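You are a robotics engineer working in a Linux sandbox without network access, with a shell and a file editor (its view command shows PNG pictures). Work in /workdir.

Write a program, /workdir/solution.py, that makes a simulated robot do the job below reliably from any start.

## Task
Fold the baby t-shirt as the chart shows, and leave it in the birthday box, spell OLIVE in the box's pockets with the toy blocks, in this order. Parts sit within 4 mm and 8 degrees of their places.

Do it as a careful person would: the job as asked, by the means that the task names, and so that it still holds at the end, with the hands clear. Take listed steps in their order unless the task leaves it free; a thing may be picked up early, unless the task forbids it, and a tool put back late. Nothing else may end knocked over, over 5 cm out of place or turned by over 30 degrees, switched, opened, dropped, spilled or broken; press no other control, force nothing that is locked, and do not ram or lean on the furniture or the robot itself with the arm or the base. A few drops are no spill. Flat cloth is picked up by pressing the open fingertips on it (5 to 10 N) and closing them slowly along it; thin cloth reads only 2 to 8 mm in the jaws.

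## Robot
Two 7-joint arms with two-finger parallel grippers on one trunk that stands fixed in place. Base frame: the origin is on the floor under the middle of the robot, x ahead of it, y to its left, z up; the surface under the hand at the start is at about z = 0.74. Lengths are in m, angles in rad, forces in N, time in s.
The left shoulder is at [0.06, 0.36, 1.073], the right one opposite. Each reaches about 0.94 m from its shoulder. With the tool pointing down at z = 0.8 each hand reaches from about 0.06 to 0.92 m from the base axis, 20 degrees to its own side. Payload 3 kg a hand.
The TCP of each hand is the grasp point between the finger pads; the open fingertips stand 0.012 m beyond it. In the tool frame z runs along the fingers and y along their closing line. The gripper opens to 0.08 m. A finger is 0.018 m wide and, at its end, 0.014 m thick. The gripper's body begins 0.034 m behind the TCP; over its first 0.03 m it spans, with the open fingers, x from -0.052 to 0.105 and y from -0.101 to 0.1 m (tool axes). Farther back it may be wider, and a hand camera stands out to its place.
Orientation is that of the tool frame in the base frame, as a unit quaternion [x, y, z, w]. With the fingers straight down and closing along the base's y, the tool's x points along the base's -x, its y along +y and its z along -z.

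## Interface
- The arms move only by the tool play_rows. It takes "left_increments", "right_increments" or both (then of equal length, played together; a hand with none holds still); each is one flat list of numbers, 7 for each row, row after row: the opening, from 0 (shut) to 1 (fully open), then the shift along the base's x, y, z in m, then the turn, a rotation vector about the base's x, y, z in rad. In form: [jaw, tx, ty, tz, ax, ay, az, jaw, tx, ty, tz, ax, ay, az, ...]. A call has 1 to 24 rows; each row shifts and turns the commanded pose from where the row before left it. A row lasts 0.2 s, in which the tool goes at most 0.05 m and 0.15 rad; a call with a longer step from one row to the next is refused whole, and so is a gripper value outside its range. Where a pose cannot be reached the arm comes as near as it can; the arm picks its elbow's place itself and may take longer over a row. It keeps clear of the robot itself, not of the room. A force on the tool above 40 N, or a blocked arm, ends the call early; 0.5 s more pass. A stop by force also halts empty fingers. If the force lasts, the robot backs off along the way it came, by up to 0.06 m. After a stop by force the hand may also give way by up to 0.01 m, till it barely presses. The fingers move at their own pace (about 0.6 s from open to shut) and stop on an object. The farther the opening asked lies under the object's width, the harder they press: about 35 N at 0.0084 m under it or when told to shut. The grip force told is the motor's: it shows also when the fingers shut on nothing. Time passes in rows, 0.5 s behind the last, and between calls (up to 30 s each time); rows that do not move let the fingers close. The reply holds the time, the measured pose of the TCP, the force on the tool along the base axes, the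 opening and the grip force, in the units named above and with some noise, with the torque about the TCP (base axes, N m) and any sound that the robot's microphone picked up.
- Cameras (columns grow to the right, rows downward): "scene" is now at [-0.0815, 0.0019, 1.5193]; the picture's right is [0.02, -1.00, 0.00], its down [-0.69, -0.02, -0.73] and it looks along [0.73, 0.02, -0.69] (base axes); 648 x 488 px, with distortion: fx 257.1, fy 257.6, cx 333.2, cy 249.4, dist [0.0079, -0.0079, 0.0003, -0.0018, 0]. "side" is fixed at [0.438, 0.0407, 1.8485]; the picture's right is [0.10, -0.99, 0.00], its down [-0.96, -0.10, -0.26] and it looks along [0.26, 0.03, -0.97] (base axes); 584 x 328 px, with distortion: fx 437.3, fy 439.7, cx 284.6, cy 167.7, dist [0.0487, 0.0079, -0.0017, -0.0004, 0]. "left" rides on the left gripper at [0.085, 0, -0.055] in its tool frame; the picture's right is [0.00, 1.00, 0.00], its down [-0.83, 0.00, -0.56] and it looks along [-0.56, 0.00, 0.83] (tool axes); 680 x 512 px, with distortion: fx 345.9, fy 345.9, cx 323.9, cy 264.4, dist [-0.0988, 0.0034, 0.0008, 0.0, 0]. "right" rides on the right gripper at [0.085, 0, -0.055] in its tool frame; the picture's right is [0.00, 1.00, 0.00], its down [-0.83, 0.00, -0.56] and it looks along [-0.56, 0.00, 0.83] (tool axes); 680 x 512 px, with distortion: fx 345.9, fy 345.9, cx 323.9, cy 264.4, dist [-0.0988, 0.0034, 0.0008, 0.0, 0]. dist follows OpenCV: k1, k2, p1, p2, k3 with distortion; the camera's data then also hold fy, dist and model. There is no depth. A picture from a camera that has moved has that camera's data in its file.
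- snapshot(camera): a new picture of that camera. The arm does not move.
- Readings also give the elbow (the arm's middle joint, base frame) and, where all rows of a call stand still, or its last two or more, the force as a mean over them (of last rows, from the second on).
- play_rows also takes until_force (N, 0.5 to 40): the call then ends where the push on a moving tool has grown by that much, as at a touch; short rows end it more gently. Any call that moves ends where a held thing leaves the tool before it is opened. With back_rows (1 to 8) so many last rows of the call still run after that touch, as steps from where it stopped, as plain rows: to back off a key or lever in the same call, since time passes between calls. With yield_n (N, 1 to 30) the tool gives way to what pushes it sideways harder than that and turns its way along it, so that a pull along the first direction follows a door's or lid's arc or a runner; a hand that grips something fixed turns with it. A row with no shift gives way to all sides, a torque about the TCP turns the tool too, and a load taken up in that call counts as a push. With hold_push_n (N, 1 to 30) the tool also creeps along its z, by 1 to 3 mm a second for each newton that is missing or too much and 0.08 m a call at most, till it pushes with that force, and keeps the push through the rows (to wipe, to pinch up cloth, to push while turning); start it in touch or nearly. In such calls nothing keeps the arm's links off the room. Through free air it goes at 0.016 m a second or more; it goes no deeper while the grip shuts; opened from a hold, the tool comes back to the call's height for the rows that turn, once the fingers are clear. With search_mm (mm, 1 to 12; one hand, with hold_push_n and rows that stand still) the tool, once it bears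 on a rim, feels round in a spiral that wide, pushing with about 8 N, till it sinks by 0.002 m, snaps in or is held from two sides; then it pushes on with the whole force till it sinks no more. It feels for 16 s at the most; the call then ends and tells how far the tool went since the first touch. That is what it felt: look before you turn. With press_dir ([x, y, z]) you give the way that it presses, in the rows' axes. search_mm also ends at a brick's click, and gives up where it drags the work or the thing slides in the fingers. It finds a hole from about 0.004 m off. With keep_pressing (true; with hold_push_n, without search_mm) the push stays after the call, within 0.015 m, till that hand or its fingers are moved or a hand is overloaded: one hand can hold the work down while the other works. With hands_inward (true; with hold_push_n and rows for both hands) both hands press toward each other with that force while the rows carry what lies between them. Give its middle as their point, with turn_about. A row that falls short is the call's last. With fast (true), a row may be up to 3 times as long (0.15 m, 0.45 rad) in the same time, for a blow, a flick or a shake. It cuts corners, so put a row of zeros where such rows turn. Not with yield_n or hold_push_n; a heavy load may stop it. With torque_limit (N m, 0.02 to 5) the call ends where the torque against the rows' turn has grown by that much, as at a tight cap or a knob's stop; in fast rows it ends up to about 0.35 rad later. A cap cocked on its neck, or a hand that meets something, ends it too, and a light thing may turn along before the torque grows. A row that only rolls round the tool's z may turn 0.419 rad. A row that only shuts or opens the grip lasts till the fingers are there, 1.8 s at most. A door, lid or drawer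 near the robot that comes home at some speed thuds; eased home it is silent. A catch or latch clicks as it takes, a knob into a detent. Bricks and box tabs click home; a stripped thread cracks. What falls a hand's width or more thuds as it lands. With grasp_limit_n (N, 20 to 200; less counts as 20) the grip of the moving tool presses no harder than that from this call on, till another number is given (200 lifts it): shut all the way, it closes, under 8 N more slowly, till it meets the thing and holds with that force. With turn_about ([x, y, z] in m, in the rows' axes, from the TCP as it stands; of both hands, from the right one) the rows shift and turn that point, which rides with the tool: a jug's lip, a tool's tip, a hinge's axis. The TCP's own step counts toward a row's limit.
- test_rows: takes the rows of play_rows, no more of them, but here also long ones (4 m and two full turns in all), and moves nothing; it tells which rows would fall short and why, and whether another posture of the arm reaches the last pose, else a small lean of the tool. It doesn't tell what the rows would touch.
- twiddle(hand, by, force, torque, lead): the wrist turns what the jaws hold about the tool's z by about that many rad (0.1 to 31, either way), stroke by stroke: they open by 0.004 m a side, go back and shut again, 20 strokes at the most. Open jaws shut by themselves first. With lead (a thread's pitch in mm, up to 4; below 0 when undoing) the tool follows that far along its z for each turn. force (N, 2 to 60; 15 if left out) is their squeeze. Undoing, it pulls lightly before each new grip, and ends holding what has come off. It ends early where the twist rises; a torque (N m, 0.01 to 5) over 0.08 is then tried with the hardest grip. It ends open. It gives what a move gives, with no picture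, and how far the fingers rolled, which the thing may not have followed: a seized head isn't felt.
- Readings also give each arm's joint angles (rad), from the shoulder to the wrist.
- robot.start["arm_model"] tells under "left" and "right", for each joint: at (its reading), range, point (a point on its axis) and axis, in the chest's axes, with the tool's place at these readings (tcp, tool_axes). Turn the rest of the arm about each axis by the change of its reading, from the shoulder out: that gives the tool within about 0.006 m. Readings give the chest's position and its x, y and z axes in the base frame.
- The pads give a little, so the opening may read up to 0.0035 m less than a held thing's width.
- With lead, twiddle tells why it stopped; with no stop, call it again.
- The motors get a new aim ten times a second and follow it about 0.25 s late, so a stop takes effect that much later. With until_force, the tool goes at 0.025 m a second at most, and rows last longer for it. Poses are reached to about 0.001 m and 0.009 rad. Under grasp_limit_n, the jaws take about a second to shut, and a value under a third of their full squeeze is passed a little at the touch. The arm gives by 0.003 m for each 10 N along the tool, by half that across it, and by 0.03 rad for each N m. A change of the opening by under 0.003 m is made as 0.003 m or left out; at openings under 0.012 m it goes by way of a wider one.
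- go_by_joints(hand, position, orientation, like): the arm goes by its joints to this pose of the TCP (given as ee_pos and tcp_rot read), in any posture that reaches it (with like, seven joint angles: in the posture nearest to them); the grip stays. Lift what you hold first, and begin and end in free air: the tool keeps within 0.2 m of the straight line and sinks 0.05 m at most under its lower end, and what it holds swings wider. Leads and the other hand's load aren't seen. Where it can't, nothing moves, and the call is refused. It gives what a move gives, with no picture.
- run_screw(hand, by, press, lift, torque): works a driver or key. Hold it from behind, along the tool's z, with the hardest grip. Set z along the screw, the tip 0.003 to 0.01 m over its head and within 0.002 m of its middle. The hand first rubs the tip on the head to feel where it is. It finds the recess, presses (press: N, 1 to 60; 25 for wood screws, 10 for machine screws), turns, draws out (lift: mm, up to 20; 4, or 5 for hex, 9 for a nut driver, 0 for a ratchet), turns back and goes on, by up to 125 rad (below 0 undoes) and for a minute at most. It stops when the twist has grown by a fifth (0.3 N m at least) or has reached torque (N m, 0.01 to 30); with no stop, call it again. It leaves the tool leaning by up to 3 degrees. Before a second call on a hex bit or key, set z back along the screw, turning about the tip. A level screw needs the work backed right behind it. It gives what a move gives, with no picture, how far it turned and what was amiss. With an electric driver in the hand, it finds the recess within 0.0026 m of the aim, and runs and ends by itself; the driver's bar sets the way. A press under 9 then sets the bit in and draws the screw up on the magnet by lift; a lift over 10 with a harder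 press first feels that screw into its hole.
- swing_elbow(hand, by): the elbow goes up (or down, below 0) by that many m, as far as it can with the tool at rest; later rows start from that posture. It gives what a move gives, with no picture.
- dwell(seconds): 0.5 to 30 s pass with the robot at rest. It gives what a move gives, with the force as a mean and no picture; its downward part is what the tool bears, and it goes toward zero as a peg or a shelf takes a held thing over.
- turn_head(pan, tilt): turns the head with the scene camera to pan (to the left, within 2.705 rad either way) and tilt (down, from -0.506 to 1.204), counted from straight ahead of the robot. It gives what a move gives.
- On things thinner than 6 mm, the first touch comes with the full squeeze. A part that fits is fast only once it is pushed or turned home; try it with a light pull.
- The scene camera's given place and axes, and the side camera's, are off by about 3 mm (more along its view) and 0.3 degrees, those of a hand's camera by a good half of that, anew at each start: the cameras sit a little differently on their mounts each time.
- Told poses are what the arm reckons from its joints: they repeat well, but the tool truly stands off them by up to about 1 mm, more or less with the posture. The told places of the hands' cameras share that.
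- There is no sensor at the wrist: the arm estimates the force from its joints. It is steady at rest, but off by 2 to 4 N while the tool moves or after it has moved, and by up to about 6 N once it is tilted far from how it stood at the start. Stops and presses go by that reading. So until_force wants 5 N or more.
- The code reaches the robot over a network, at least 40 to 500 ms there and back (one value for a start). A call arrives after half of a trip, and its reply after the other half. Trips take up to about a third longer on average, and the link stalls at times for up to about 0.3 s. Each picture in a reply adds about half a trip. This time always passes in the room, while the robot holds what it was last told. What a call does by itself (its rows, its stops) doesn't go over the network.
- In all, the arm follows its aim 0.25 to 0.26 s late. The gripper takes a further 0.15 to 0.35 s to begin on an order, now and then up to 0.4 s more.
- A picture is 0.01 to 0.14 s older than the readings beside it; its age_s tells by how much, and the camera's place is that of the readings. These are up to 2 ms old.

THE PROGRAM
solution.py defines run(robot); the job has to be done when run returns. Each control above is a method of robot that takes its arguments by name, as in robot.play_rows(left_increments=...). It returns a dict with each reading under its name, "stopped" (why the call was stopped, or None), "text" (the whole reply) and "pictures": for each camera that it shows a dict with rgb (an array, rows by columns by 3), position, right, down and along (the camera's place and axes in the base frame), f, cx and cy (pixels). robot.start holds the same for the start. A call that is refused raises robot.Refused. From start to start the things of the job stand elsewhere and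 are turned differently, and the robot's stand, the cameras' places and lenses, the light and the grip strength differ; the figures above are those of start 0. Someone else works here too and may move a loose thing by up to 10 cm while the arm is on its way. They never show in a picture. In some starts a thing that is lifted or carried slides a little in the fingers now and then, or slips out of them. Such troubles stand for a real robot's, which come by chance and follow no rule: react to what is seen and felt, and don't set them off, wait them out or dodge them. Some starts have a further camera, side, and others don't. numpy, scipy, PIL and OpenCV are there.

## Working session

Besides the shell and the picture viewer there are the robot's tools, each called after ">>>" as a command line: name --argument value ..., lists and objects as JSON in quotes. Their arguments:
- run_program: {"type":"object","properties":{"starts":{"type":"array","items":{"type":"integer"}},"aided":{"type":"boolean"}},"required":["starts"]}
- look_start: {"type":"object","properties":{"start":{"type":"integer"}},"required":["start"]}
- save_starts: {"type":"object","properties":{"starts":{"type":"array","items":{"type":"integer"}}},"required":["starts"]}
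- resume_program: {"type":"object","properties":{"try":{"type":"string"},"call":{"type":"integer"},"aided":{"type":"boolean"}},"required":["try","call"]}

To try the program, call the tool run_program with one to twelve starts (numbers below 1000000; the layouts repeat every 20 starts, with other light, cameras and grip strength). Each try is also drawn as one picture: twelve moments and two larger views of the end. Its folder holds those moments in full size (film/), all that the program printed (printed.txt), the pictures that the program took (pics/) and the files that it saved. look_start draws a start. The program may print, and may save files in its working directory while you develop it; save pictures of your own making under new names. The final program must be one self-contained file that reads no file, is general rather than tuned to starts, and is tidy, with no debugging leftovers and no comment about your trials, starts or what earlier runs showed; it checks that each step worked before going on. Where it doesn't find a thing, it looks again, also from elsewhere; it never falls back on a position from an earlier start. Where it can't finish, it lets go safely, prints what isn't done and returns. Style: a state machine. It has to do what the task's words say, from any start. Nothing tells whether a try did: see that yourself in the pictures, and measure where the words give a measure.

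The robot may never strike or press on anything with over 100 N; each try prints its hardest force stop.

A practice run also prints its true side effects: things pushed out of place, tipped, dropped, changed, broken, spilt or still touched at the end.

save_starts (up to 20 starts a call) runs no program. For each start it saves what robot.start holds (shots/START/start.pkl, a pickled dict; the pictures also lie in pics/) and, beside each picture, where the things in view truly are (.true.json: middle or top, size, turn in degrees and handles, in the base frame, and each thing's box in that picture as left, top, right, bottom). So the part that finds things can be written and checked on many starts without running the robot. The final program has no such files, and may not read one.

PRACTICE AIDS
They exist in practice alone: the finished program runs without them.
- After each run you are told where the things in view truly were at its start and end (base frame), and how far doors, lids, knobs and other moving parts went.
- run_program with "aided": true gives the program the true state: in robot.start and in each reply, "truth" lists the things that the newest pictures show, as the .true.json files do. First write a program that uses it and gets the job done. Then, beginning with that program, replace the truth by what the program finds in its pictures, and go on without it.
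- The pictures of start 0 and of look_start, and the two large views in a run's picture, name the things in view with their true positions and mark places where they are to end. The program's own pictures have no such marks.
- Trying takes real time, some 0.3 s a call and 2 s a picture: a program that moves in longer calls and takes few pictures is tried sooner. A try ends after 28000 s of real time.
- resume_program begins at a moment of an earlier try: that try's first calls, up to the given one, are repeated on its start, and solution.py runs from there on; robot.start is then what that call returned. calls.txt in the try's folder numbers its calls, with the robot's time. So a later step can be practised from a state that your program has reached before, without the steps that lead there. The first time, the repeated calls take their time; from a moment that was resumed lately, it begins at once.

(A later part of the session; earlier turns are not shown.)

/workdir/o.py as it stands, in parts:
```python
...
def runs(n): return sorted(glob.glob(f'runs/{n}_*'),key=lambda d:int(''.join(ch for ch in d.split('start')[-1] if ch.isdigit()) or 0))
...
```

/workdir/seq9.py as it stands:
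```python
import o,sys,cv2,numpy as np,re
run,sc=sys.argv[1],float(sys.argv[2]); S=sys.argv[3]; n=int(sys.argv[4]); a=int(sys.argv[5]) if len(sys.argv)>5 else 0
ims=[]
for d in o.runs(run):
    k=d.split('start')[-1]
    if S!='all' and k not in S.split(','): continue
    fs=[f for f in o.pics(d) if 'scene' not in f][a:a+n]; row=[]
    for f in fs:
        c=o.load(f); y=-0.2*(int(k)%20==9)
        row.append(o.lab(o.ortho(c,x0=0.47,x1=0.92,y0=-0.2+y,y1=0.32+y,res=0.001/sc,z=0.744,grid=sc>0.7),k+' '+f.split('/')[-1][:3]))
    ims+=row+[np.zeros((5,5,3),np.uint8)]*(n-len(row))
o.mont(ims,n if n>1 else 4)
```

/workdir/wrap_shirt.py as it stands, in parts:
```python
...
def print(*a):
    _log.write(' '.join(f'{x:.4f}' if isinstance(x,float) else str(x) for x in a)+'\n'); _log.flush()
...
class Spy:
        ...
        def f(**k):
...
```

```bash
cd /workdir; cat > sp.py <<'E'
import o,re,sys,numpy as np
for d in o.runs(sys.argv[1]):
    L=open(d+'/log.txt').read().split('\n'); print('==',d.split('start')[-1])
    last=None; rd=''
    for i,l in enumerate(L):
        if 'draw_in' in l: break
        if l.startswith('round'): rd=l[6:].replace(' ','')
        if 'missed' in l or 'STOP' in l or 'Trace' in l: print('   ',l)
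        if l.startswith('    pinch'):
            g=re.findall(r'array\(\[([^\]]*)\]\), ([0-9.]+)',l); P=[np.array([float(x) for x in a.split(',')]) for a,b in g]
            if len(P)==2: last=(P,[b for a,b in g],corn,rd)
        if 'own_corners' in l:
            t=eval(l.split('truth')[1]); corn=np.array(t['own_corners'])
            if last:
                P,w,c,r=last; f=L[i+1].split(']')[1].split() if 'flat' in L[i+1] else ['0','0']
                print('  %-34s g %.3f w %s'%(r,np.linalg.norm(P[0][:2]-P[1][:2]),w[1]),((P[1][:2]-c[0,:2])*1000).round(),'-> hem %.3f'%np.linalg.norm(corn[0,:2]-corn[1,:2]),'top',t['top_z'],'op',t['lies_open'],'z',corn[1,2],'ang %.0f sh %.2f'%(float(f[0]),float(f[1]))); last=None
E
d=$(ls -d runs/* | tail -1); python3 sp.py ${d:5:3}; python3 seq9.py ${d:5:3} 0.45 all 6 1
```

```text
== 0
  heap(0.002,0.007,90,0.22)0.5200    g 0.164 w 0.0038 [-3. -5.] -> hem 0.204 top 0.762 op 0.87 z 0.749 ang 98 sh 0.82
  x(0.27,0.07,0.06,0.32)             g 0.264 w 0.0036 [ 9. -2.] -> hem 0.215 top 0.761 op 0.93 z 0.751 ang 100 sh 0.93
  x(0.27,0.05,0.04,0.32)             g 0.258 w 0.0022 [5. 8.] -> hem 0.244 top 0.756 op 0.94 z 0.751 ang 99 sh 0.97
  x(0.285,0.07,0.06,0.32)            g 0.259 w 0.0026 [-9. 12.] -> hem 0.245 top 0.755 op 0.93 z 0.75 ang 95 sh 0.80
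  x(0.28,0.05,0.04,0.32)             g 0.268 w 0.0022 [-11.  11.] -> hem 0.249 top 0.753 op 0.94 z 0.749 ang 99 sh 0.89
  x(0.255,0.07,0.06,0.32)            g 0.262 w 0.0022 [-3. 10.] -> hem 0.240 top 0.757 op 0.93 z 0.75 ang 94 sh 0.89
== 1
  heap(0.002,0.007,45,0.25)0.5200    g 0.168 w 0.0021 [-4. -5.] -> hem 0.202 top 0.766 op 0.85 z 0.748 ang 98 sh 0.80
  d(0.27,0.07,0.06,0.32)             g 0.261 w 0.0023 [14. -3.] -> hem 0.186 top 0.773 op 0.91 z 0.751 ang 98 sh 0.83
  d(0.27,0.05,0.04,0.32)             g 0.263 w 0.0027 [10.  3.] -> hem 0.187 top 0.771 op 0.92 z 0.753 ang 101 sh 0.86
  d(0.285,0.07,0.06,0.32)            g 0.263 w 0.0021 [12.  4.] -> hem 0.206 top 0.769 op 0.92 z 0.755 ang 94 sh 0.76
  d(0.28,0.05,0.04,0.32)             g 0.270 w 0.0021 [12.  4.] -> hem 0.208 top 0.769 op 0.93 z 0.755 ang 99 sh 0.90
  d(0.255,0.07,0.06,0.32)            g 0.267 w 0.0023 [6. 6.] -> hem 0.222 top 0.766 op 0.92 z 0.754 ang 95 sh 0.95
== 2
  heap(0.006,0.017,90,0.3)0.5220     g 0.158 w 0.0042 [0. 5.] -> hem 0.188 top 0.766 op 0.82 z 0.745 ang 95 sh 0.69
  y(0.27,0.07,0.06,0.32)             g 0.241 w 0.0018 [ 4. -5.] -> hem 0.197 top 0.772 op 0.92 z 0.752 ang 97 sh 0.86
    a pinch missed the cloth
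  y(0.27,0.05,0.04,0.32)             g 0.269 w 0.0024 [ 0. -1.] -> hem 0.192 top 0.772 op 0.93 z 0.752 ang 96 sh 0.89
    a pinch missed the cloth
  y(0.285,0.07,0.06,0.32)            g 0.254 w 0.0018 [6. 5.] -> hem 0.197 top 0.772 op 0.95 z 0.752 ang 96 sh 0.87
    a pinch missed the cloth
  y(0.28,0.05,0.04,0.32)             g 0.257 w 0.0018 [5. 3.] -> hem 0.199 top 0.772 op 0.95 z 0.752 ang 95 sh 0.87
    a pinch missed the cloth
  y(0.255,0.07,0.06,0.32)            g 0.257 w 0.0038 [1. 6.] -> hem 0.198 top 0.772 op 0.95 z 0.752 ang 95 sh 0.87
== 3
  heap(0.0,0.008,20,0.25)0.5180      g 0.164 w 0.0019 [-8. -4.] -> hem 0.190 top 0.766 op 0.87 z 0.751 ang 96 sh 0.81
  h(0.27,0.07,0.06,0.32)             g 0.261 w 0.0034 [ 6. -6.] -> hem 0.248 top 0.759 op 0.94 z 0.75 ang 97 sh 0.95
  h(0.27,0.05,0.04,0.32)             g 0.268 w 0.0023 [-26.   3.] -> hem 0.201 top 0.762 op 0.88 z 0.744 ang 101 sh 0.62
  h(0.285,0.07,0.06,0.32)            g 0.269 w 0.0023 [6. 1.] -> hem 0.196 top 0.76 op 0.87 z 0.744 ang 102 sh 0.62
  h(0.28,0.05,0.04,0.32)             g 0.268 w 0.0023 [5. 2.] -> hem 0.159 top 0.763 op 0.83 z 0.743 ang 110 sh 0.54
  h(0.255,0.07,0.06,0.32)            g 0.286 w 0.0019 [ 26. -15.] -> hem 0.119 top 0.764 op 0.78 z 0.742 ang 95 sh 0.43
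== 4
  heap(0.006,0.012,60,0.25)0.5260    g 0.163 w 0.002 [1. 0.] -> hem 0.169 top 0.775 op 0.79 z 0.742 ang 99 sh 0.51
    a pinch missed the cloth
  s(0.27,0.07,0.06,0.32)             g 0.269 w 0.0023 [24. -2.] -> hem 0.165 top 0.775 op 0.8 z 0.742 ang 97 sh 0.52
    a pinch missed the cloth
  s(0.27,0.04,0.06,0.32)             g 0.264 w 0.0016 [32.  1.] -> hem 0.169 top 0.775 op 0.8 z 0.742 ang 97 sh 0.55
    a pinch missed the cloth
  s(0.27,0.07,0.035,0.32)            g 0.265 w 0.0 [27. -0.] -> hem 0.170 top 0.775 op 0.8 z 0.742 ang 97 sh 0.54
  s(0.28,0.05,0.04,0.32)             g 0.260 w 0.002 [26.  2.] -> hem 0.217 top 0.768 op 0.9 z 0.742 ang 98 sh 0.80
  s(0.285,0.07,0.06,0.32)            g 0.264 w 0.0016 [19.  2.] -> hem 0.228 top 0.768 op 0.92 z 0.742 ang 93 sh 0.80
== 5
  heap(-0.006,0.01,90,0.25)0.5240    g 0.162 w 0.0031 [-11.  -2.] -> hem 0.179 top 0.764 op 0.83 z 0.746 ang 95 sh 0.72
  d(0.27,0.05,0.04,0.32)             g 0.231 w 0.0023 [25.  8.] -> hem 0.182 top 0.764 op 0.91 z 0.748 ang 104 sh 0.78
  d(0.27,0.04,0.06,0.32)             g 0.261 w 0.0026 [26.  6.] -> hem 0.178 top 0.762 op 0.9 z 0.743 ang 103 sh 0.85
  x(0.27,0.07,0.035,0.32)            g 0.260 w 0.0036 [22.  5.] -> hem 0.199 top 0.76 op 0.94 z 0.746 ang 106 sh 0.89
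        STOP 35 stopped in row 4 (left hand): the held thing left the tool; the commanded pose is now the measured one
  x(0.27,0.04,0.06,0.32)             g 0.271 w 0.0021 [16.  5.] -> hem 0.135 top 0.067 op 0.43 z 0.002 ang 0 sh 0.00
    Traceback (most recent call last):
== 6
  heap(0.006,0.017,90,0.3)0.5200     g 0.157 w 0.0034 [-1.  4.] -> hem 0.167 top 0.768 op 0.79 z 0.751 ang 93 sh 0.70
  d(0.27,0.07,0.06,0.32)             g 0.227 w 0.0018 [ 7. -5.] -> hem 0.159 top 0.764 op 0.89 z 0.751 ang 105 sh 0.74
  d(0.27,0.07,0.035,0.32)            g 0.254 w 0.0021 [39.  6.] -> hem 0.239 top 0.758 op 0.95 z 0.75 ang 107 sh 0.98
  h(0.27,0.07,0.035,0.32)            g 0.252 w 0.001 [-19.   2.] -> hem 0.251 top 0.76 op 0.95 z 0.747 ang 98 sh 0.97
  h(0.27,0.04,0.06,0.32)             g 0.263 w 0.0018 [-16.   4.] -> hem 0.217 top 0.771 op 0.89 z 0.747 ang 97 sh 0.73
  h(0.27,0.07,0.06,0.32)             g 0.274 w 0.0018 [ 0. -1.] -> hem 0.180 top 0.773 op 0.86 z 0.743 ang 96 sh 0.56
== 8
    a pinch missed the cloth
  heap(0.0,0.005,90,0.2)0.5220       g 0.168 w 0.0 [-6. -8.] -> hem 0.053 top 0.797 op 0.26 z 0.762 ang 0 sh 0.00
  heap(0.0,0.005,90,0.2)0.5220       g 0.162 w 0.0022 [-8. -3.] -> hem 0.194 top 0.768 op 0.84 z 0.742 ang 93 sh 0.76
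  y(0.27,0.05,0.04,0.32)             g 0.261 w 0.0019 [12.  4.] -> hem 0.253 top 0.756 op 0.94 z 0.748 ang 95 sh 0.98
  y(0.27,0.04,0.06,0.32)             g 0.262 w 0.0026 [-11.  -1.] -> hem 0.252 top 0.756 op 0.93 z 0.751 ang 94 sh 0.99
  y(0.27,0.07,0.035,0.32)            g 0.263 w 0.0022 [-10.   4.] -> hem 0.255 top 0.76 op 0.93 z 0.752 ang 101 sh 1.00
    a pinch missed the cloth
  s(0.27,0.07,0.06,0.32)             g 0.248 w 0.0 [-6.  4.] -> hem 0.252 top 0.754 op 0.93 z 0.752 ang 102 sh 1.00
    a pinch missed the cloth
  s(0.27,0.05,0.04,0.32)             g 0.251 w 0.0 [-5.  3.] -> hem 0.252 top 0.754 op 0.94 z 0.751 ang 103 sh 1.00
== 9
  heap(0.004,0.008,70,0.22)0.5240    g 0.163 w 0.0018 [-1. -5.] -> hem 0.163 top 0.762 op 0.81 z 0.749 ang 104 sh 0.65
  d(0.27,0.07,0.06,0.32)             g 0.263 w 0.0021 [39.  3.] -> hem 0.161 top 0.759 op 0.81 z 0.75 ang 102 sh 0.72
  d(0.28,0.05,0.04,0.32)             g 0.270 w 0.0021 [42. -8.] -> hem 0.144 top 0.775 op 0.83 z 0.748 ang 105 sh 0.70
  x(0.27,0.05,0.04,0.32)             g 0.269 w 0.0024 [24.  1.] -> hem 0.150 top 0.776 op 0.82 z 0.746 ang 104 sh 0.69
    a pinch missed the cloth
  h(0.285,0.07,0.06,0.32)            g 0.269 w 0.0 [22. -1.] -> hem 0.152 top 0.775 op 0.83 z 0.746 ang 104 sh 0.77
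  h(0.27,0.05,0.04,0.32)             g 0.268 w 0.0021 [19. -0.] -> hem 0.155 top 0.777 op 0.83 z 0.749 ang 106 sh 0.69
== 10
  heap(0.006,0.017,90,0.3)0.5200     g 0.158 w 0.0031 [1. 4.] -> hem 0.169 top 0.766 op 0.83 z 0.742 ang 98 sh 0.67
  s(0.27,0.07,0.06,0.32)             g 0.255 w 0.0019 [27.  2.] -> hem 0.166 top 0.775 op 0.9 z 0.751 ang 98 sh 0.70
        STOP 19 stopped in row 6 (left hand): the held thing left the tool; the commanded pose is now the measured one
  s(0.27,0.07,0.06,0.32)             g 0.264 w 0.0019 [17.  1.] -> hem 0.043 top 0.781 op 0.61 z 0.751 ang 93 sh 0.39
  s(0.27,0.07,0.06,0.32)             g 0.288 w 0.0016 [ 12. -14.] -> hem 0.193 top 0.77 op 0.85 z 0.752 ang 87 sh 0.57
  h(0.27,0.05,0.04,0.32)             g 0.273 w 0.0019 [6. 9.] -> hem 0.240 top 0.76 op 0.91 z 0.748 ang 85 sh 0.76
  h(0.27,0.07,0.06,0.32)             g 0.274 w 0.0022 [-7.  9.] -> hem 0.253 top 0.76 op 0.91 z 0.751 ang 76 sh 0.82
== 11
  heap(0.006,0.017,90,0.3)0.5240     g 0.158 w 0.0027 [4. 6.] -> hem 0.150 top 0.768 op 0.82 z 0.744 ang 99 sh 0.64
  h(0.27,0.07,0.06,0.32)             g 0.264 w 0.0043 [15. -3.] -> hem 0.220 top 0.76 op 0.93 z 0.752 ang 98 sh 0.96
  h(0.27,0.07,0.06,0.32)             g 0.262 w 0.0027 [-6.  3.] -> hem 0.256 top 0.755 op 0.94 z 0.751 ang 96 sh 1.00
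  x(0.28,0.05,0.04,0.32)             g 0.263 w 0.0019 [-8.  3.] -> hem 0.248 top 0.756 op 0.94 z 0.749 ang 97 sh 0.89
  x(0.27,0.05,0.04,0.32)             g 0.265 w 0.0019 [-1.  7.] -> hem 0.250 top 0.754 op 0.94 z 0.748 ang 97 sh 0.90
  x(0.27,0.07,0.06,0.32)             g 0.264 w 0.0019 [-2.  6.] -> hem 0.249 top 0.754 op 0.94 z 0.748 ang 93 sh 0.93
== 12
  heap(-0.012,0.014,130,0.25)0.5220  g 0.159 w 0.0023 [-18.   0.] -> hem 0.220 top 0.774 op 0.82 z 0.742 ang 94 sh 0.67
  x(0.285,0.07,0.06,0.32)            g 0.234 w 0.002 [9. 3.] -> hem 0.242 top 0.769 op 0.91 z 0.742 ang 93 sh 0.76
  x(0.285,0.07,0.06,0.32)            g 0.260 w 0.0023 [1. 8.] -> hem 0.243 top 0.759 op 0.94 z 0.75 ang 92 sh 0.85
    a pinch missed the cloth
  x(0.27,0.05,0.04,0.32)             g 0.247 w 0.0023 [1. 7.] -> hem 0.247 top 0.759 op 0.94 z 0.75 ang 91 sh 0.94
    a pinch missed the cloth
  d(0.285,0.07,0.06,0.32)            g 0.252 w 0.0 [-3.  6.] -> hem 0.247 top 0.759 op 0.95 z 0.75 ang 91 sh 0.95
    a pinch missed the cloth
  d(0.27,0.07,0.06,0.32)             g 0.256 w 0.0016 [-1.  7.] -> hem 0.242 top 0.759 op 0.97 z 0.75 ang 91 sh 0.96
```

View /workdir/v/a.png

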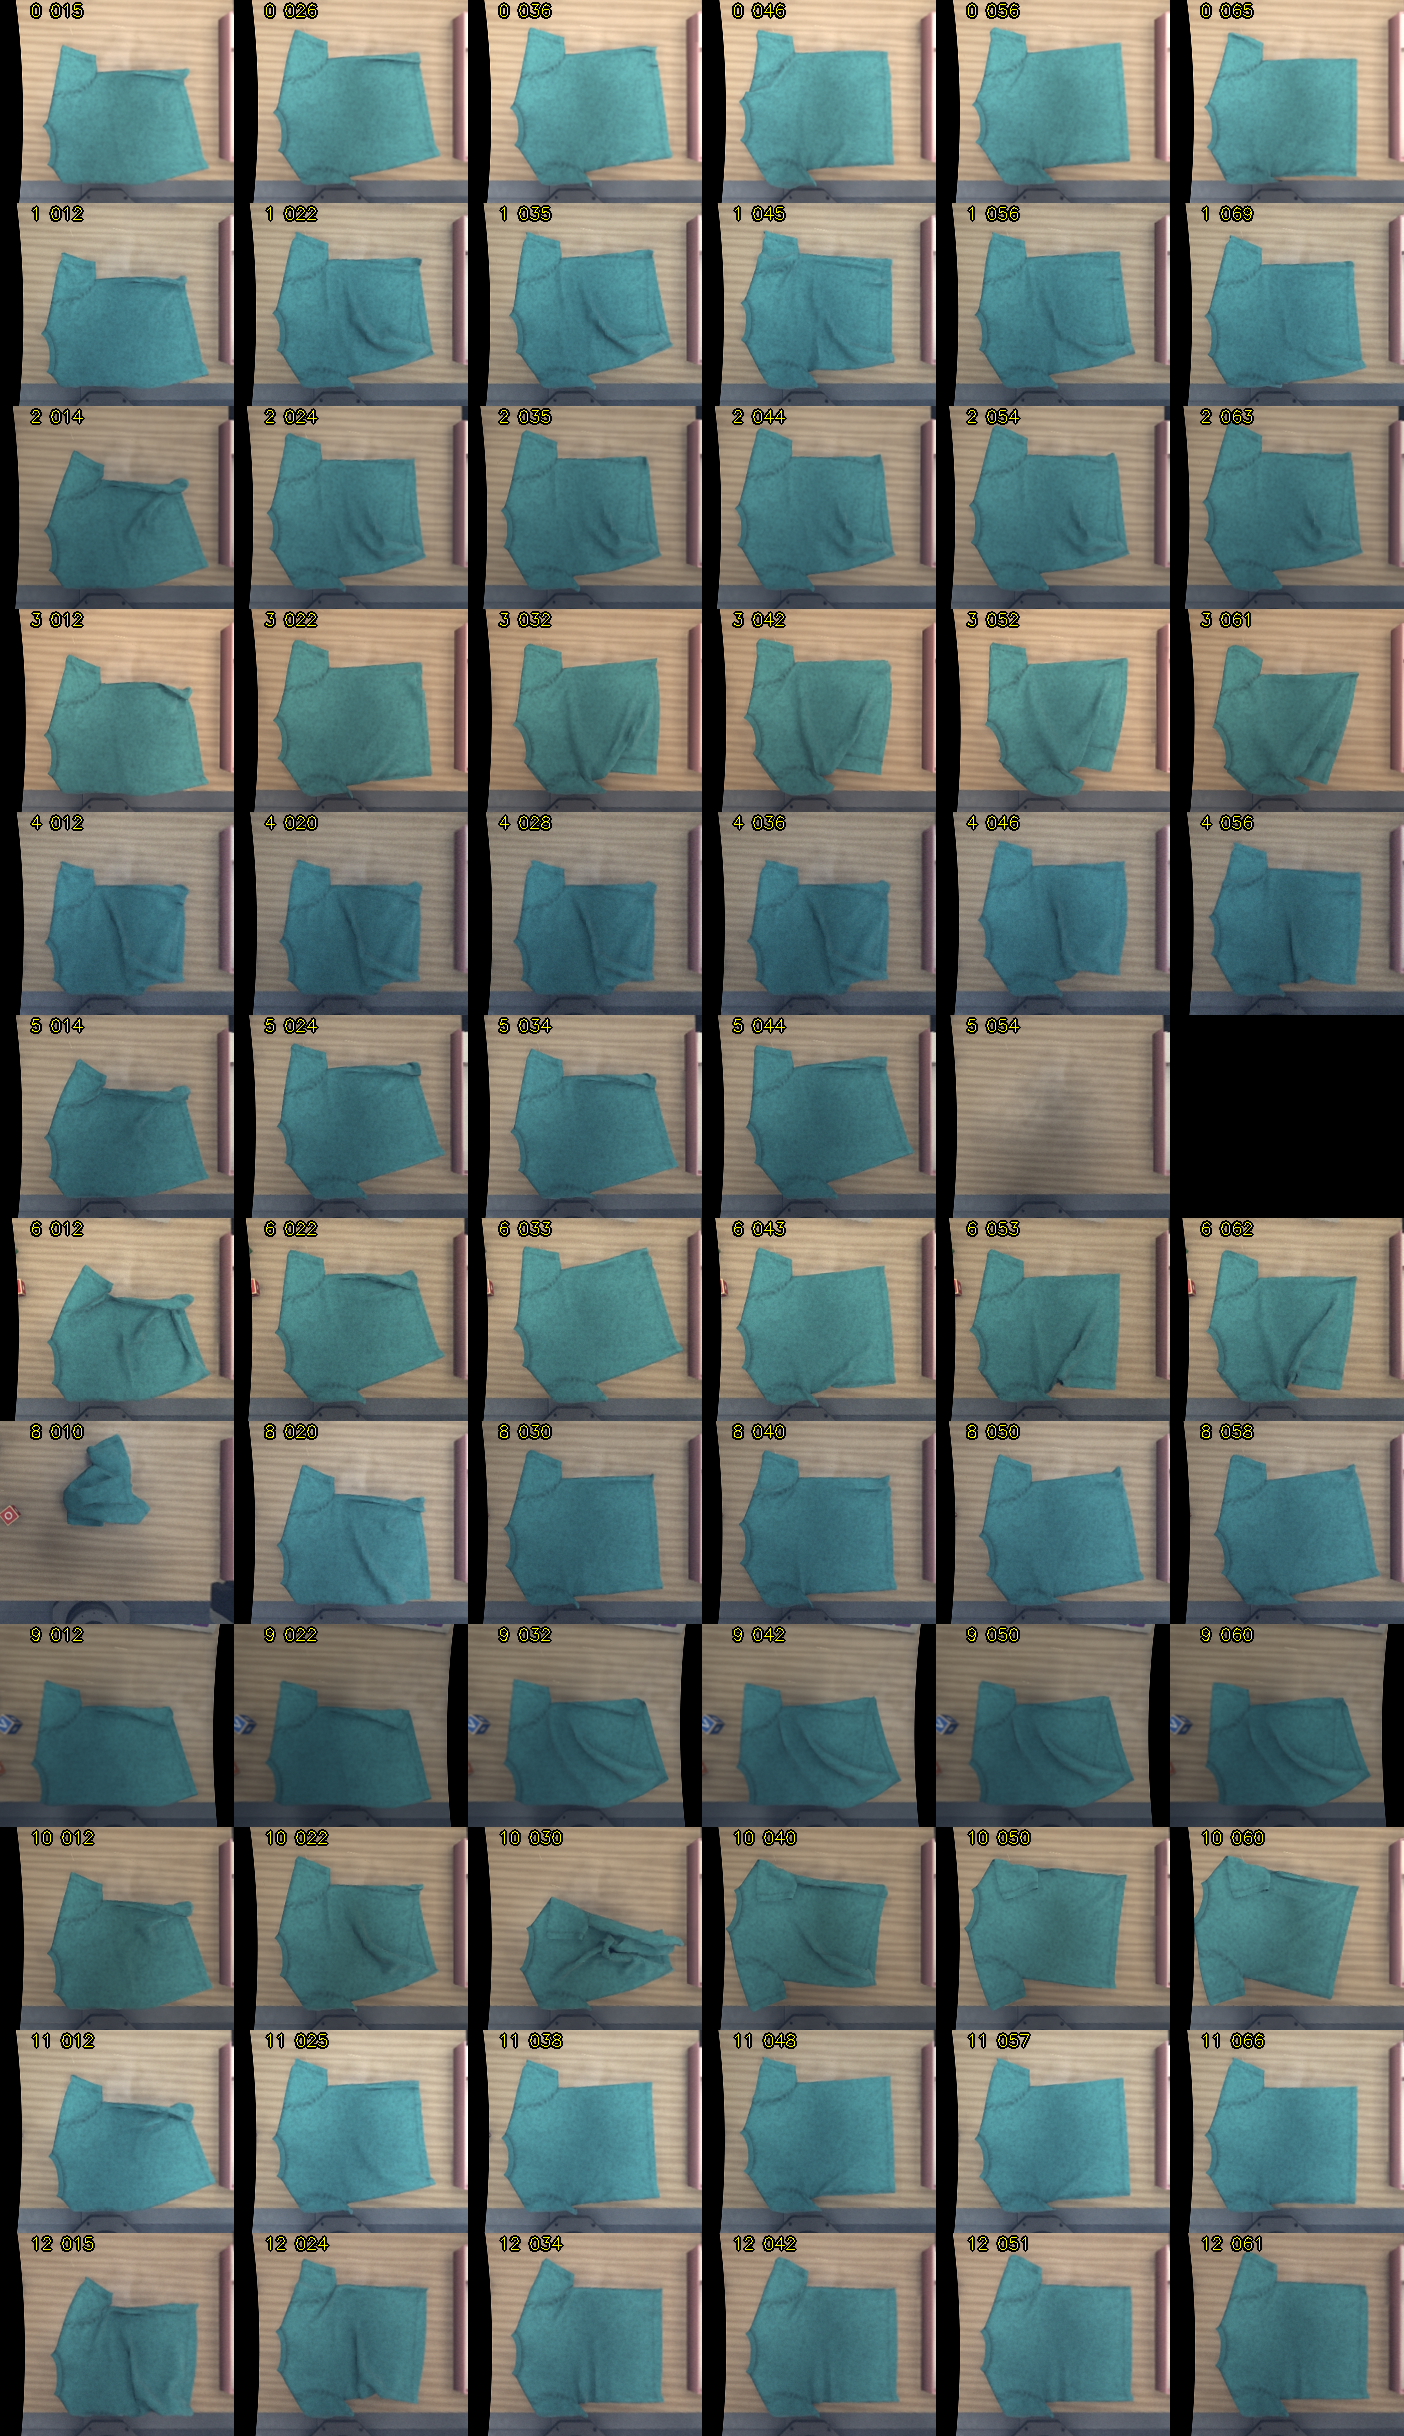

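```bash
cd /workdir; wc -l src/*.py; cat src/a_base.py
```

```text
  343 src/a_base.py
   86 src/b_shirt_vision.py
   56 src/c_box_vision.py
  187 src/cc_block_vision.py
   44 src/d_room.py
   30 src/dd_machine.py
  278 src/e_shirt.py
  313 src/f_blocks.py
   23 src/g_run.py
 1360 total
"""Fold the baby t-shirt into the birthday box, then spell OLIVE in the box's pockets.

The job is two state machines, FoldShirt and SpellName. Every state looks, acts and names the next state;
the next look is the check of what the last state did.
Lengths are in m, angles in degrees, forces in N.
"""
from collections import Counter, namedtuple

import cv2
import numpy as np
from scipy.optimize import least_squares, minimize
from scipy.spatial import cKDTree
from scipy.spatial.transform import Rotation

# ---------------------------------------------------------------- robot and table

HANDS = ("left", "right")
SIDE = {"left": 1, "right": -1}
SHOULDER = {"left": np.array([0.06, 0.36, 1.073]), "right": np.array([0.06, -0.36, 1.073])}
WRIST_BACK, WRIST_ASIDE, MAX_STRETCH = 0.207, 0.088, 0.708
CAMERA_ON_TOOL = np.array([0.085, 0.0, -0.055])
FINGERS_DOWN = Rotation.from_quat([0, 1, 0, 0])
FULL_OPENING = 0.08
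TABLE = 0.74


class Trouble(Exception):
    """A step did not work out."""


class Slipped(Trouble):
    """What a hand held has left it."""


# ---------------------------------------------------------------- plane geometry

def unit(v):
    v = np.asarray(v, float)
    return v / max(np.linalg.norm(v), 1e-9)


def heading(angle):
    return np.array([np.cos(np.radians(angle)), np.sin(np.radians(angle))])


def angle_of(v):
    return np.degrees(np.arctan2(v[1], v[0]))


def turned(points, angle):
    c, s = heading(angle)
    return np.asarray(points, float) @ np.array([[c, s], [-s, c]])


def wrapped(angle, middle=0.0, period=360.0):
    return (angle - middle + period / 2) % period - period / 2 + middle


def extreme(points, direction):
    return points[np.argmax(points @ np.asarray(direction, float))]


class Frame:
    """A place on the table: an origin, an axis u, and an axis v to the left of u."""

    def __init__(self, origin, angle):
        self.origin, self.angle = np.array(origin, float), float(angle)
        self.u, self.v = heading(angle), heading(angle + 90)

    def world(self, points):
        return turned(points, self.angle) + self.origin

    def local(self, points):
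        return turned(np.asarray(points) - self.origin, -self.angle)

    def toward(self, other, part):
        return Frame(self.origin + part * (other.origin - self.origin),
                     self.angle + part * wrapped(other.angle - self.angle))


# ---------------------------------------------------------------- arms

def pose(place, z, yaw, lean=(0, 0)):
    """A tool pose. At yaw 0 the jaws close along y; lean tells where the wrist tips, and how far."""
    return np.array([place[0], place[1], z, yaw, lean[0], lean[1]], float)


def raised(p, by):
    return p + [0, 0, by, 0, 0, 0]


def at_height(p, z):
    return raised(p, z - p[2])


def swing(lean):
    lean = np.radians(lean)
    return Rotation.from_rotvec(np.stack([-lean[..., 1], lean[..., 0], 0 * lean[..., 0]], -1))


def rotation_of(p):
    return swing(p[4:]) * Rotation.from_euler("z", p[3], degrees=True) * FINGERS_DOWN


def stretch(hand, position, leans):
    """How far the arm has to stretch for a tool position, for each of the leans."""
    axis = swing(leans).apply([0, 0, -1])
    back = SHOULDER[hand] - (position - WRIST_BACK * axis)
    along = (back * axis).sum(-1)
    aside = np.linalg.norm(back - along[..., None] * axis, axis=-1)
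    return np.hypot(along, aside - WRIST_ASIDE)


def in_reach(hand, p):
    """The pose, leaned toward the shoulder as far as is needed to reach it."""
    leans = p[4:] + np.arange(0, 56, 0.5)[:, None] * unit(SHOULDER[hand][:2] - p[:2])
    good = stretch(hand, p[:3], leans) <= MAX_STRETCH
    if not good.any():
        raise Trouble(f"{np.round(p[:3], 2)} is out of the {hand} hand's reach")
    return np.concatenate([p[:4], leans[np.argmax(good)]])


def distance_from(hand, place):
    return np.linalg.norm(place[:2] - SHOULDER[hand][:2])


def easy_yaw(hand, place):
    """The yaw in the middle of the wrist's range at a place."""
    return angle_of(place[:2] - SHOULDER[hand][:2]) - 45 * SIDE[hand]


def camera_pose(place, z, yaw, tip=0.0):
    """The tool pose that puts a hand's camera at a place, tipped toward looking straight down."""
    p = pose(place, z, yaw, tip * heading(yaw))
    p[:3] -= rotation_of(p).apply(CAMERA_ON_TOOL)
    return p


class Arms:
    """Moves the two hands through poses and keeps the newest readings."""

    def __init__(self, robot):
        self.robot = robot
        self.reading = robot.start if "left_ee_pos" in robot.start else robot.dwell(seconds=0.5)
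        self.jaw = {h: 0.0 if self.grip(h) > 3 else min(1.0, self.width(h) / FULL_OPENING) for h in HANDS}
        self.mount_errors = {h: [] for h in HANDS}

    def width(self, hand):
        return self.reading[hand + "_width"]

    def grip(self, hand):
        return self.reading[hand + "_grip_force"]

    def pose(self, hand):
        rotation = Rotation.from_quat(self.reading[hand + "_tcp_rot"])
        up = -rotation.apply([0, 0, 1])
        lean = np.degrees(np.arccos(min(up[2], 1.0))) * unit(up[:2])
        ahead = -(swing(lean).inv() * rotation).apply([1, 0, 0])
        position = np.array(self.reading[hand + "_ee_pos"])
        return np.array([*position, wrapped(angle_of(ahead), easy_yaw(hand, position)), *lean])

    def picture(self, camera):
        """A new picture; that of a hand's camera comes with the camera's corrected place."""
        picture = self.robot.snapshot(camera=camera)["pictures"][camera]
        if camera not in HANDS:
            return picture
        errors = self.mount_errors[camera]
        if self.width(camera) > FULL_OPENING - 0.0005:
            errors.append(mount_error(picture))
        if not errors:
            return picture
        shift = rotation_of(self.pose(camera)).apply(np.median(errors, axis=0))
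        return dict(picture, position=np.asarray(picture["position"]) + shift)

    def play(self, rows, **options):
        """Plays rows (a list for each hand); tells why they were stopped, or None."""
        count = len(next(iter(rows.values())))
        for first in range(0, count, 24):
            part = {h: rows[h][first:first + 24] for h in rows}
            increments = {h + "_increments": [float(x) for row in part[h] for x in row] for h in part}
            self.reading = self.robot.play_rows(**increments, **options)
            self.jaw.update({h: part[h][-1][0] for h in part})
            if self.reading["stopped"]:
                return self.reading["stopped"]
        return None

    def set_jaws(self, hands, *openings, **options):
        return self.play({h: [[opening] + [0] * 6 for opening in openings] for h in hands}, **options)

    @staticmethod
    def leg(hand, start, end, count):
        """Shifts and turns that lead from one pose to another in so many rows."""
        poses = [start] + [in_reach(hand, start + (end - start) * k / count) for k in range(1, count)] + [end]
        turns = [rotation_of(p) for p in poses]
        return np.array([[*(q[:3] - p[:3]), *(b * a.inv()).as_rotvec()]
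                         for p, q, a, b in zip(poses, poses[1:], turns, turns[1:])])

    def move(self, paths, jaw=None, step=0.049, exact=True, **options):
        """Takes each hand through its list of poses, in step with the other."""
        now = {h: self.pose(h) for h in paths}
        rows = {h: [] for h in paths}
        for goals in zip(*paths.values()):
            goal = {h: in_reach(h, p) for h, p in zip(paths, goals)}
            count = int(max(max(np.linalg.norm(goal[h][:3] - now[h][:3]) / step,
                                np.linalg.norm(goal[h][3:] - now[h][3:]) / 8.4) for h in paths)) + 1
            while True:
                legs = {h: self.leg(h, now[h], goal[h], count) for h in paths}
                if max(np.linalg.norm(leg[:, 3:], axis=1).max() for leg in legs.values()) < 0.149:
                    break
                count += 1
                if count > 80:
                    raise Trouble("there is no smooth way to a pose")
            for h in paths:
                opening = jaw.get(h) if isinstance(jaw, dict) else jaw
                rows[h] += [[self.jaw[h] if opening is None else opening, *row] for row in legs[h]]
            now = goal
        stopped = self.play(rows, **options)
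        if stopped and "left the tool" in stopped:
            raise Slipped(stopped)
        if stopped and "until_force" not in options:
            raise Trouble(stopped)
        if exact and not options and any(np.linalg.norm(self.pose(h)[:3] - now[h][:3]) > 0.01 for h in paths):
            raise Trouble("a hand fell short of its pose")
        return stopped

    def go(self, hand, *poses, **options):
        return self.move({hand: poses}, **options)

    def rise(self, hands, z):
        low = [h for h in hands if self.pose(h)[2] < z - 0.005]
        if low:
            self.move({h: [at_height(self.pose(h), z)] for h in low})

    def let_go(self):
        """Opens the hands a little where they are and lifts them clear."""
        self.play({h: [[min(1.0, self.width(h) / FULL_OPENING + 0.25)] + [0] * 6] for h in HANDS})
        self.rise(HANDS, 0.86)


# ---------------------------------------------------------------- pictures

def project(picture, points):
    """Pixels of points in the base frame."""
    ray = points - np.asarray(picture["position"])
    depth = np.maximum(ray @ np.asarray(picture["along"]), 1e-3)
    x, y = ray @ np.asarray(picture["right"]) / depth, ray @ np.asarray(picture["down"]) / depth
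    k1, k2, p1, p2, k3 = picture.get("dist", [0] * 5)
    r2 = np.minimum(x * x + y * y, 2.5)
    gain = 1 + r2 * (k1 + r2 * (k2 + r2 * k3))
    column = picture["cx"] + picture["f"] * (x * gain + 2 * p1 * x * y + p2 * (r2 + 2 * x * x))
    row = picture["cy"] + picture.get("fy", picture["f"]) * (y * gain + p1 * (r2 + 2 * y * y) + 2 * p2 * x * y)
    return np.stack([column, row], -1)


def colours_at(picture, points):
    """The picture's colours at a two-dimensional array of points; black where it does not reach."""
    pixels = project(picture, points).astype(np.float32)
    return cv2.remap(picture["rgb"], pixels[..., 0], pixels[..., 1], cv2.INTER_LINEAR).astype(np.float32)


def peak_of(values, places):
    k = int(np.clip(np.argmax(values), 1, len(values) - 2))
    before, top, after = values[k - 1:k + 2]
    return places[k] + (places[1] - places[0]) * np.clip(0.5 * (after - before) / max(2 * top - before - after, 1e-9), -1, 1)


def mount_error(picture):
    """How far a hand's camera sits off its told place (tool axes), from where it sees the open pads."""
    face, pad_back, pad_end = 0.009, 0.04956, 0.0104
    camera = dict(picture, position=CAMERA_ON_TOOL, right=[0, 1, 0], down=[-0.829, 0, -0.559], along=[-0.559, 0, 0.829])
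    z, y = np.arange(-0.008, 0.022, 0.0002), np.arange(-0.06, 0.06, 0.0002)
    zs, ys = np.meshgrid(z, y, indexing="ij")
    grey = cv2.GaussianBlur(colours_at(camera, np.dstack([0 * ys + face, ys, zs])).mean(-1), (0, 0), 2)
    rise_z, rise_y = np.gradient(np.log(grey + 10))
    backs, ends = [], []
    for side in (1, -1):
        near = np.abs(side * y - pad_back) < 0.0045
        backs.append(peak_of(side * rise_y[(z > -0.002) & (z < 0.005)].mean(0)[near], y[near]))
        near = np.abs(z - pad_end) < 0.006
        profile = rise_z[:, np.abs(backs[-1] - side * 0.0045 - y) < 0.0025].mean(1)[near]
        ends.append((profile.max(), peak_of(profile, z[near])))
    scale = (backs[0] - backs[1]) / 2 / pad_back
    error = [(CAMERA_ON_TOOL[0] - face) * (1 / scale - 1), -np.mean(backs) / scale,
             pad_end - CAMERA_ON_TOOL[2] - (max(ends)[1] - CAMERA_ON_TOOL[2]) / scale]
    return np.clip(error, -0.004, 0.004)


class TopView:
    """A picture redrawn as seen from straight above, true to scale at height z. Rows run along x."""

    def __init__(self, picture, z, middle, half, pixel=0.001, blur=1.0):
        self.pixel = pixel
        self.corner = np.asarray(middle, float) - half
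        x, y = (np.arange(0, 2 * h, pixel) for h in np.broadcast_to(half, 2))
        self.places = np.stack(np.meshgrid(x, y, indexing="ij"), -1) + self.corner
        image = colours_at(picture, np.dstack([self.places, np.full(self.places.shape[:2], z)]))
        self.seen = image.sum(-1) > 0
        self.image = cv2.GaussianBlur(image, (0, 0), blur)
        self.r, self.g, self.b = np.moveaxis(self.image / (self.image.sum(-1, keepdims=True) + 20), -1, 0)

    def outlines(self, mask, least_area=0.0):
        """The outlines of a mask's patches, the largest first."""
        contours, _ = cv2.findContours(mask.astype(np.uint8), cv2.RETR_EXTERNAL, cv2.CHAIN_APPROX_NONE)
        contours = [c for c in contours if cv2.contourArea(c) * self.pixel ** 2 > least_area]
        return [c[:, 0, ::-1] * self.pixel + self.corner for c in sorted(contours, key=cv2.contourArea, reverse=True)]

    def sample(self, layer, places):
        """A layer of this view at a two-dimensional array of places."""
        cells = ((places - self.corner) / self.pixel).astype(np.float32)
        return cv2.remap(layer.astype(np.float32), cells[..., 1], cells[..., 0], cv2.INTER_LINEAR,
                         borderMode=cv2.BORDER_REPLICATE)

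    def best_frame(self, layer, points, weights, guess, shift, turn):
        """The frame near a guess in which the weighted points gather the most of a layer, and that sum."""
        grid = np.linspace(-1, 1, 9)
        offsets = np.stack(np.meshgrid(grid, grid), -1).reshape(-1, 1, 2)
        while shift > self.pixel / 3:
            angles = guess.angle + turn * grid[::2]
            sums = np.array([self.sample(layer, guess.origin + shift * offsets + turned(points, a)) @ weights
                             for a in angles])
            i, k = np.unravel_index(np.argmax(sums), sums.shape)
            guess = Frame(guess.origin + shift * offsets[k, 0], angles[i])
            shift, turn = shift / 2.5, turn / 2
        return guess, sums[i, k]


def opened(mask, size):
    return cv2.morphologyEx(mask.astype(np.uint8), cv2.MORPH_OPEN, np.ones((size, size))) > 0


def closed(mask, size):
    return cv2.morphologyEx(mask.astype(np.uint8), cv2.MORPH_CLOSE, np.ones((size, size))) > 0


def area_of(outline):
    return cv2.contourArea(outline.astype(np.float32))


def middle_of(outline):
    moments = cv2.moments((outline * 1000).astype(np.float32))
    return np.array([moments["m10"], moments["m01"]]) / moments["m00"] / 1000
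```

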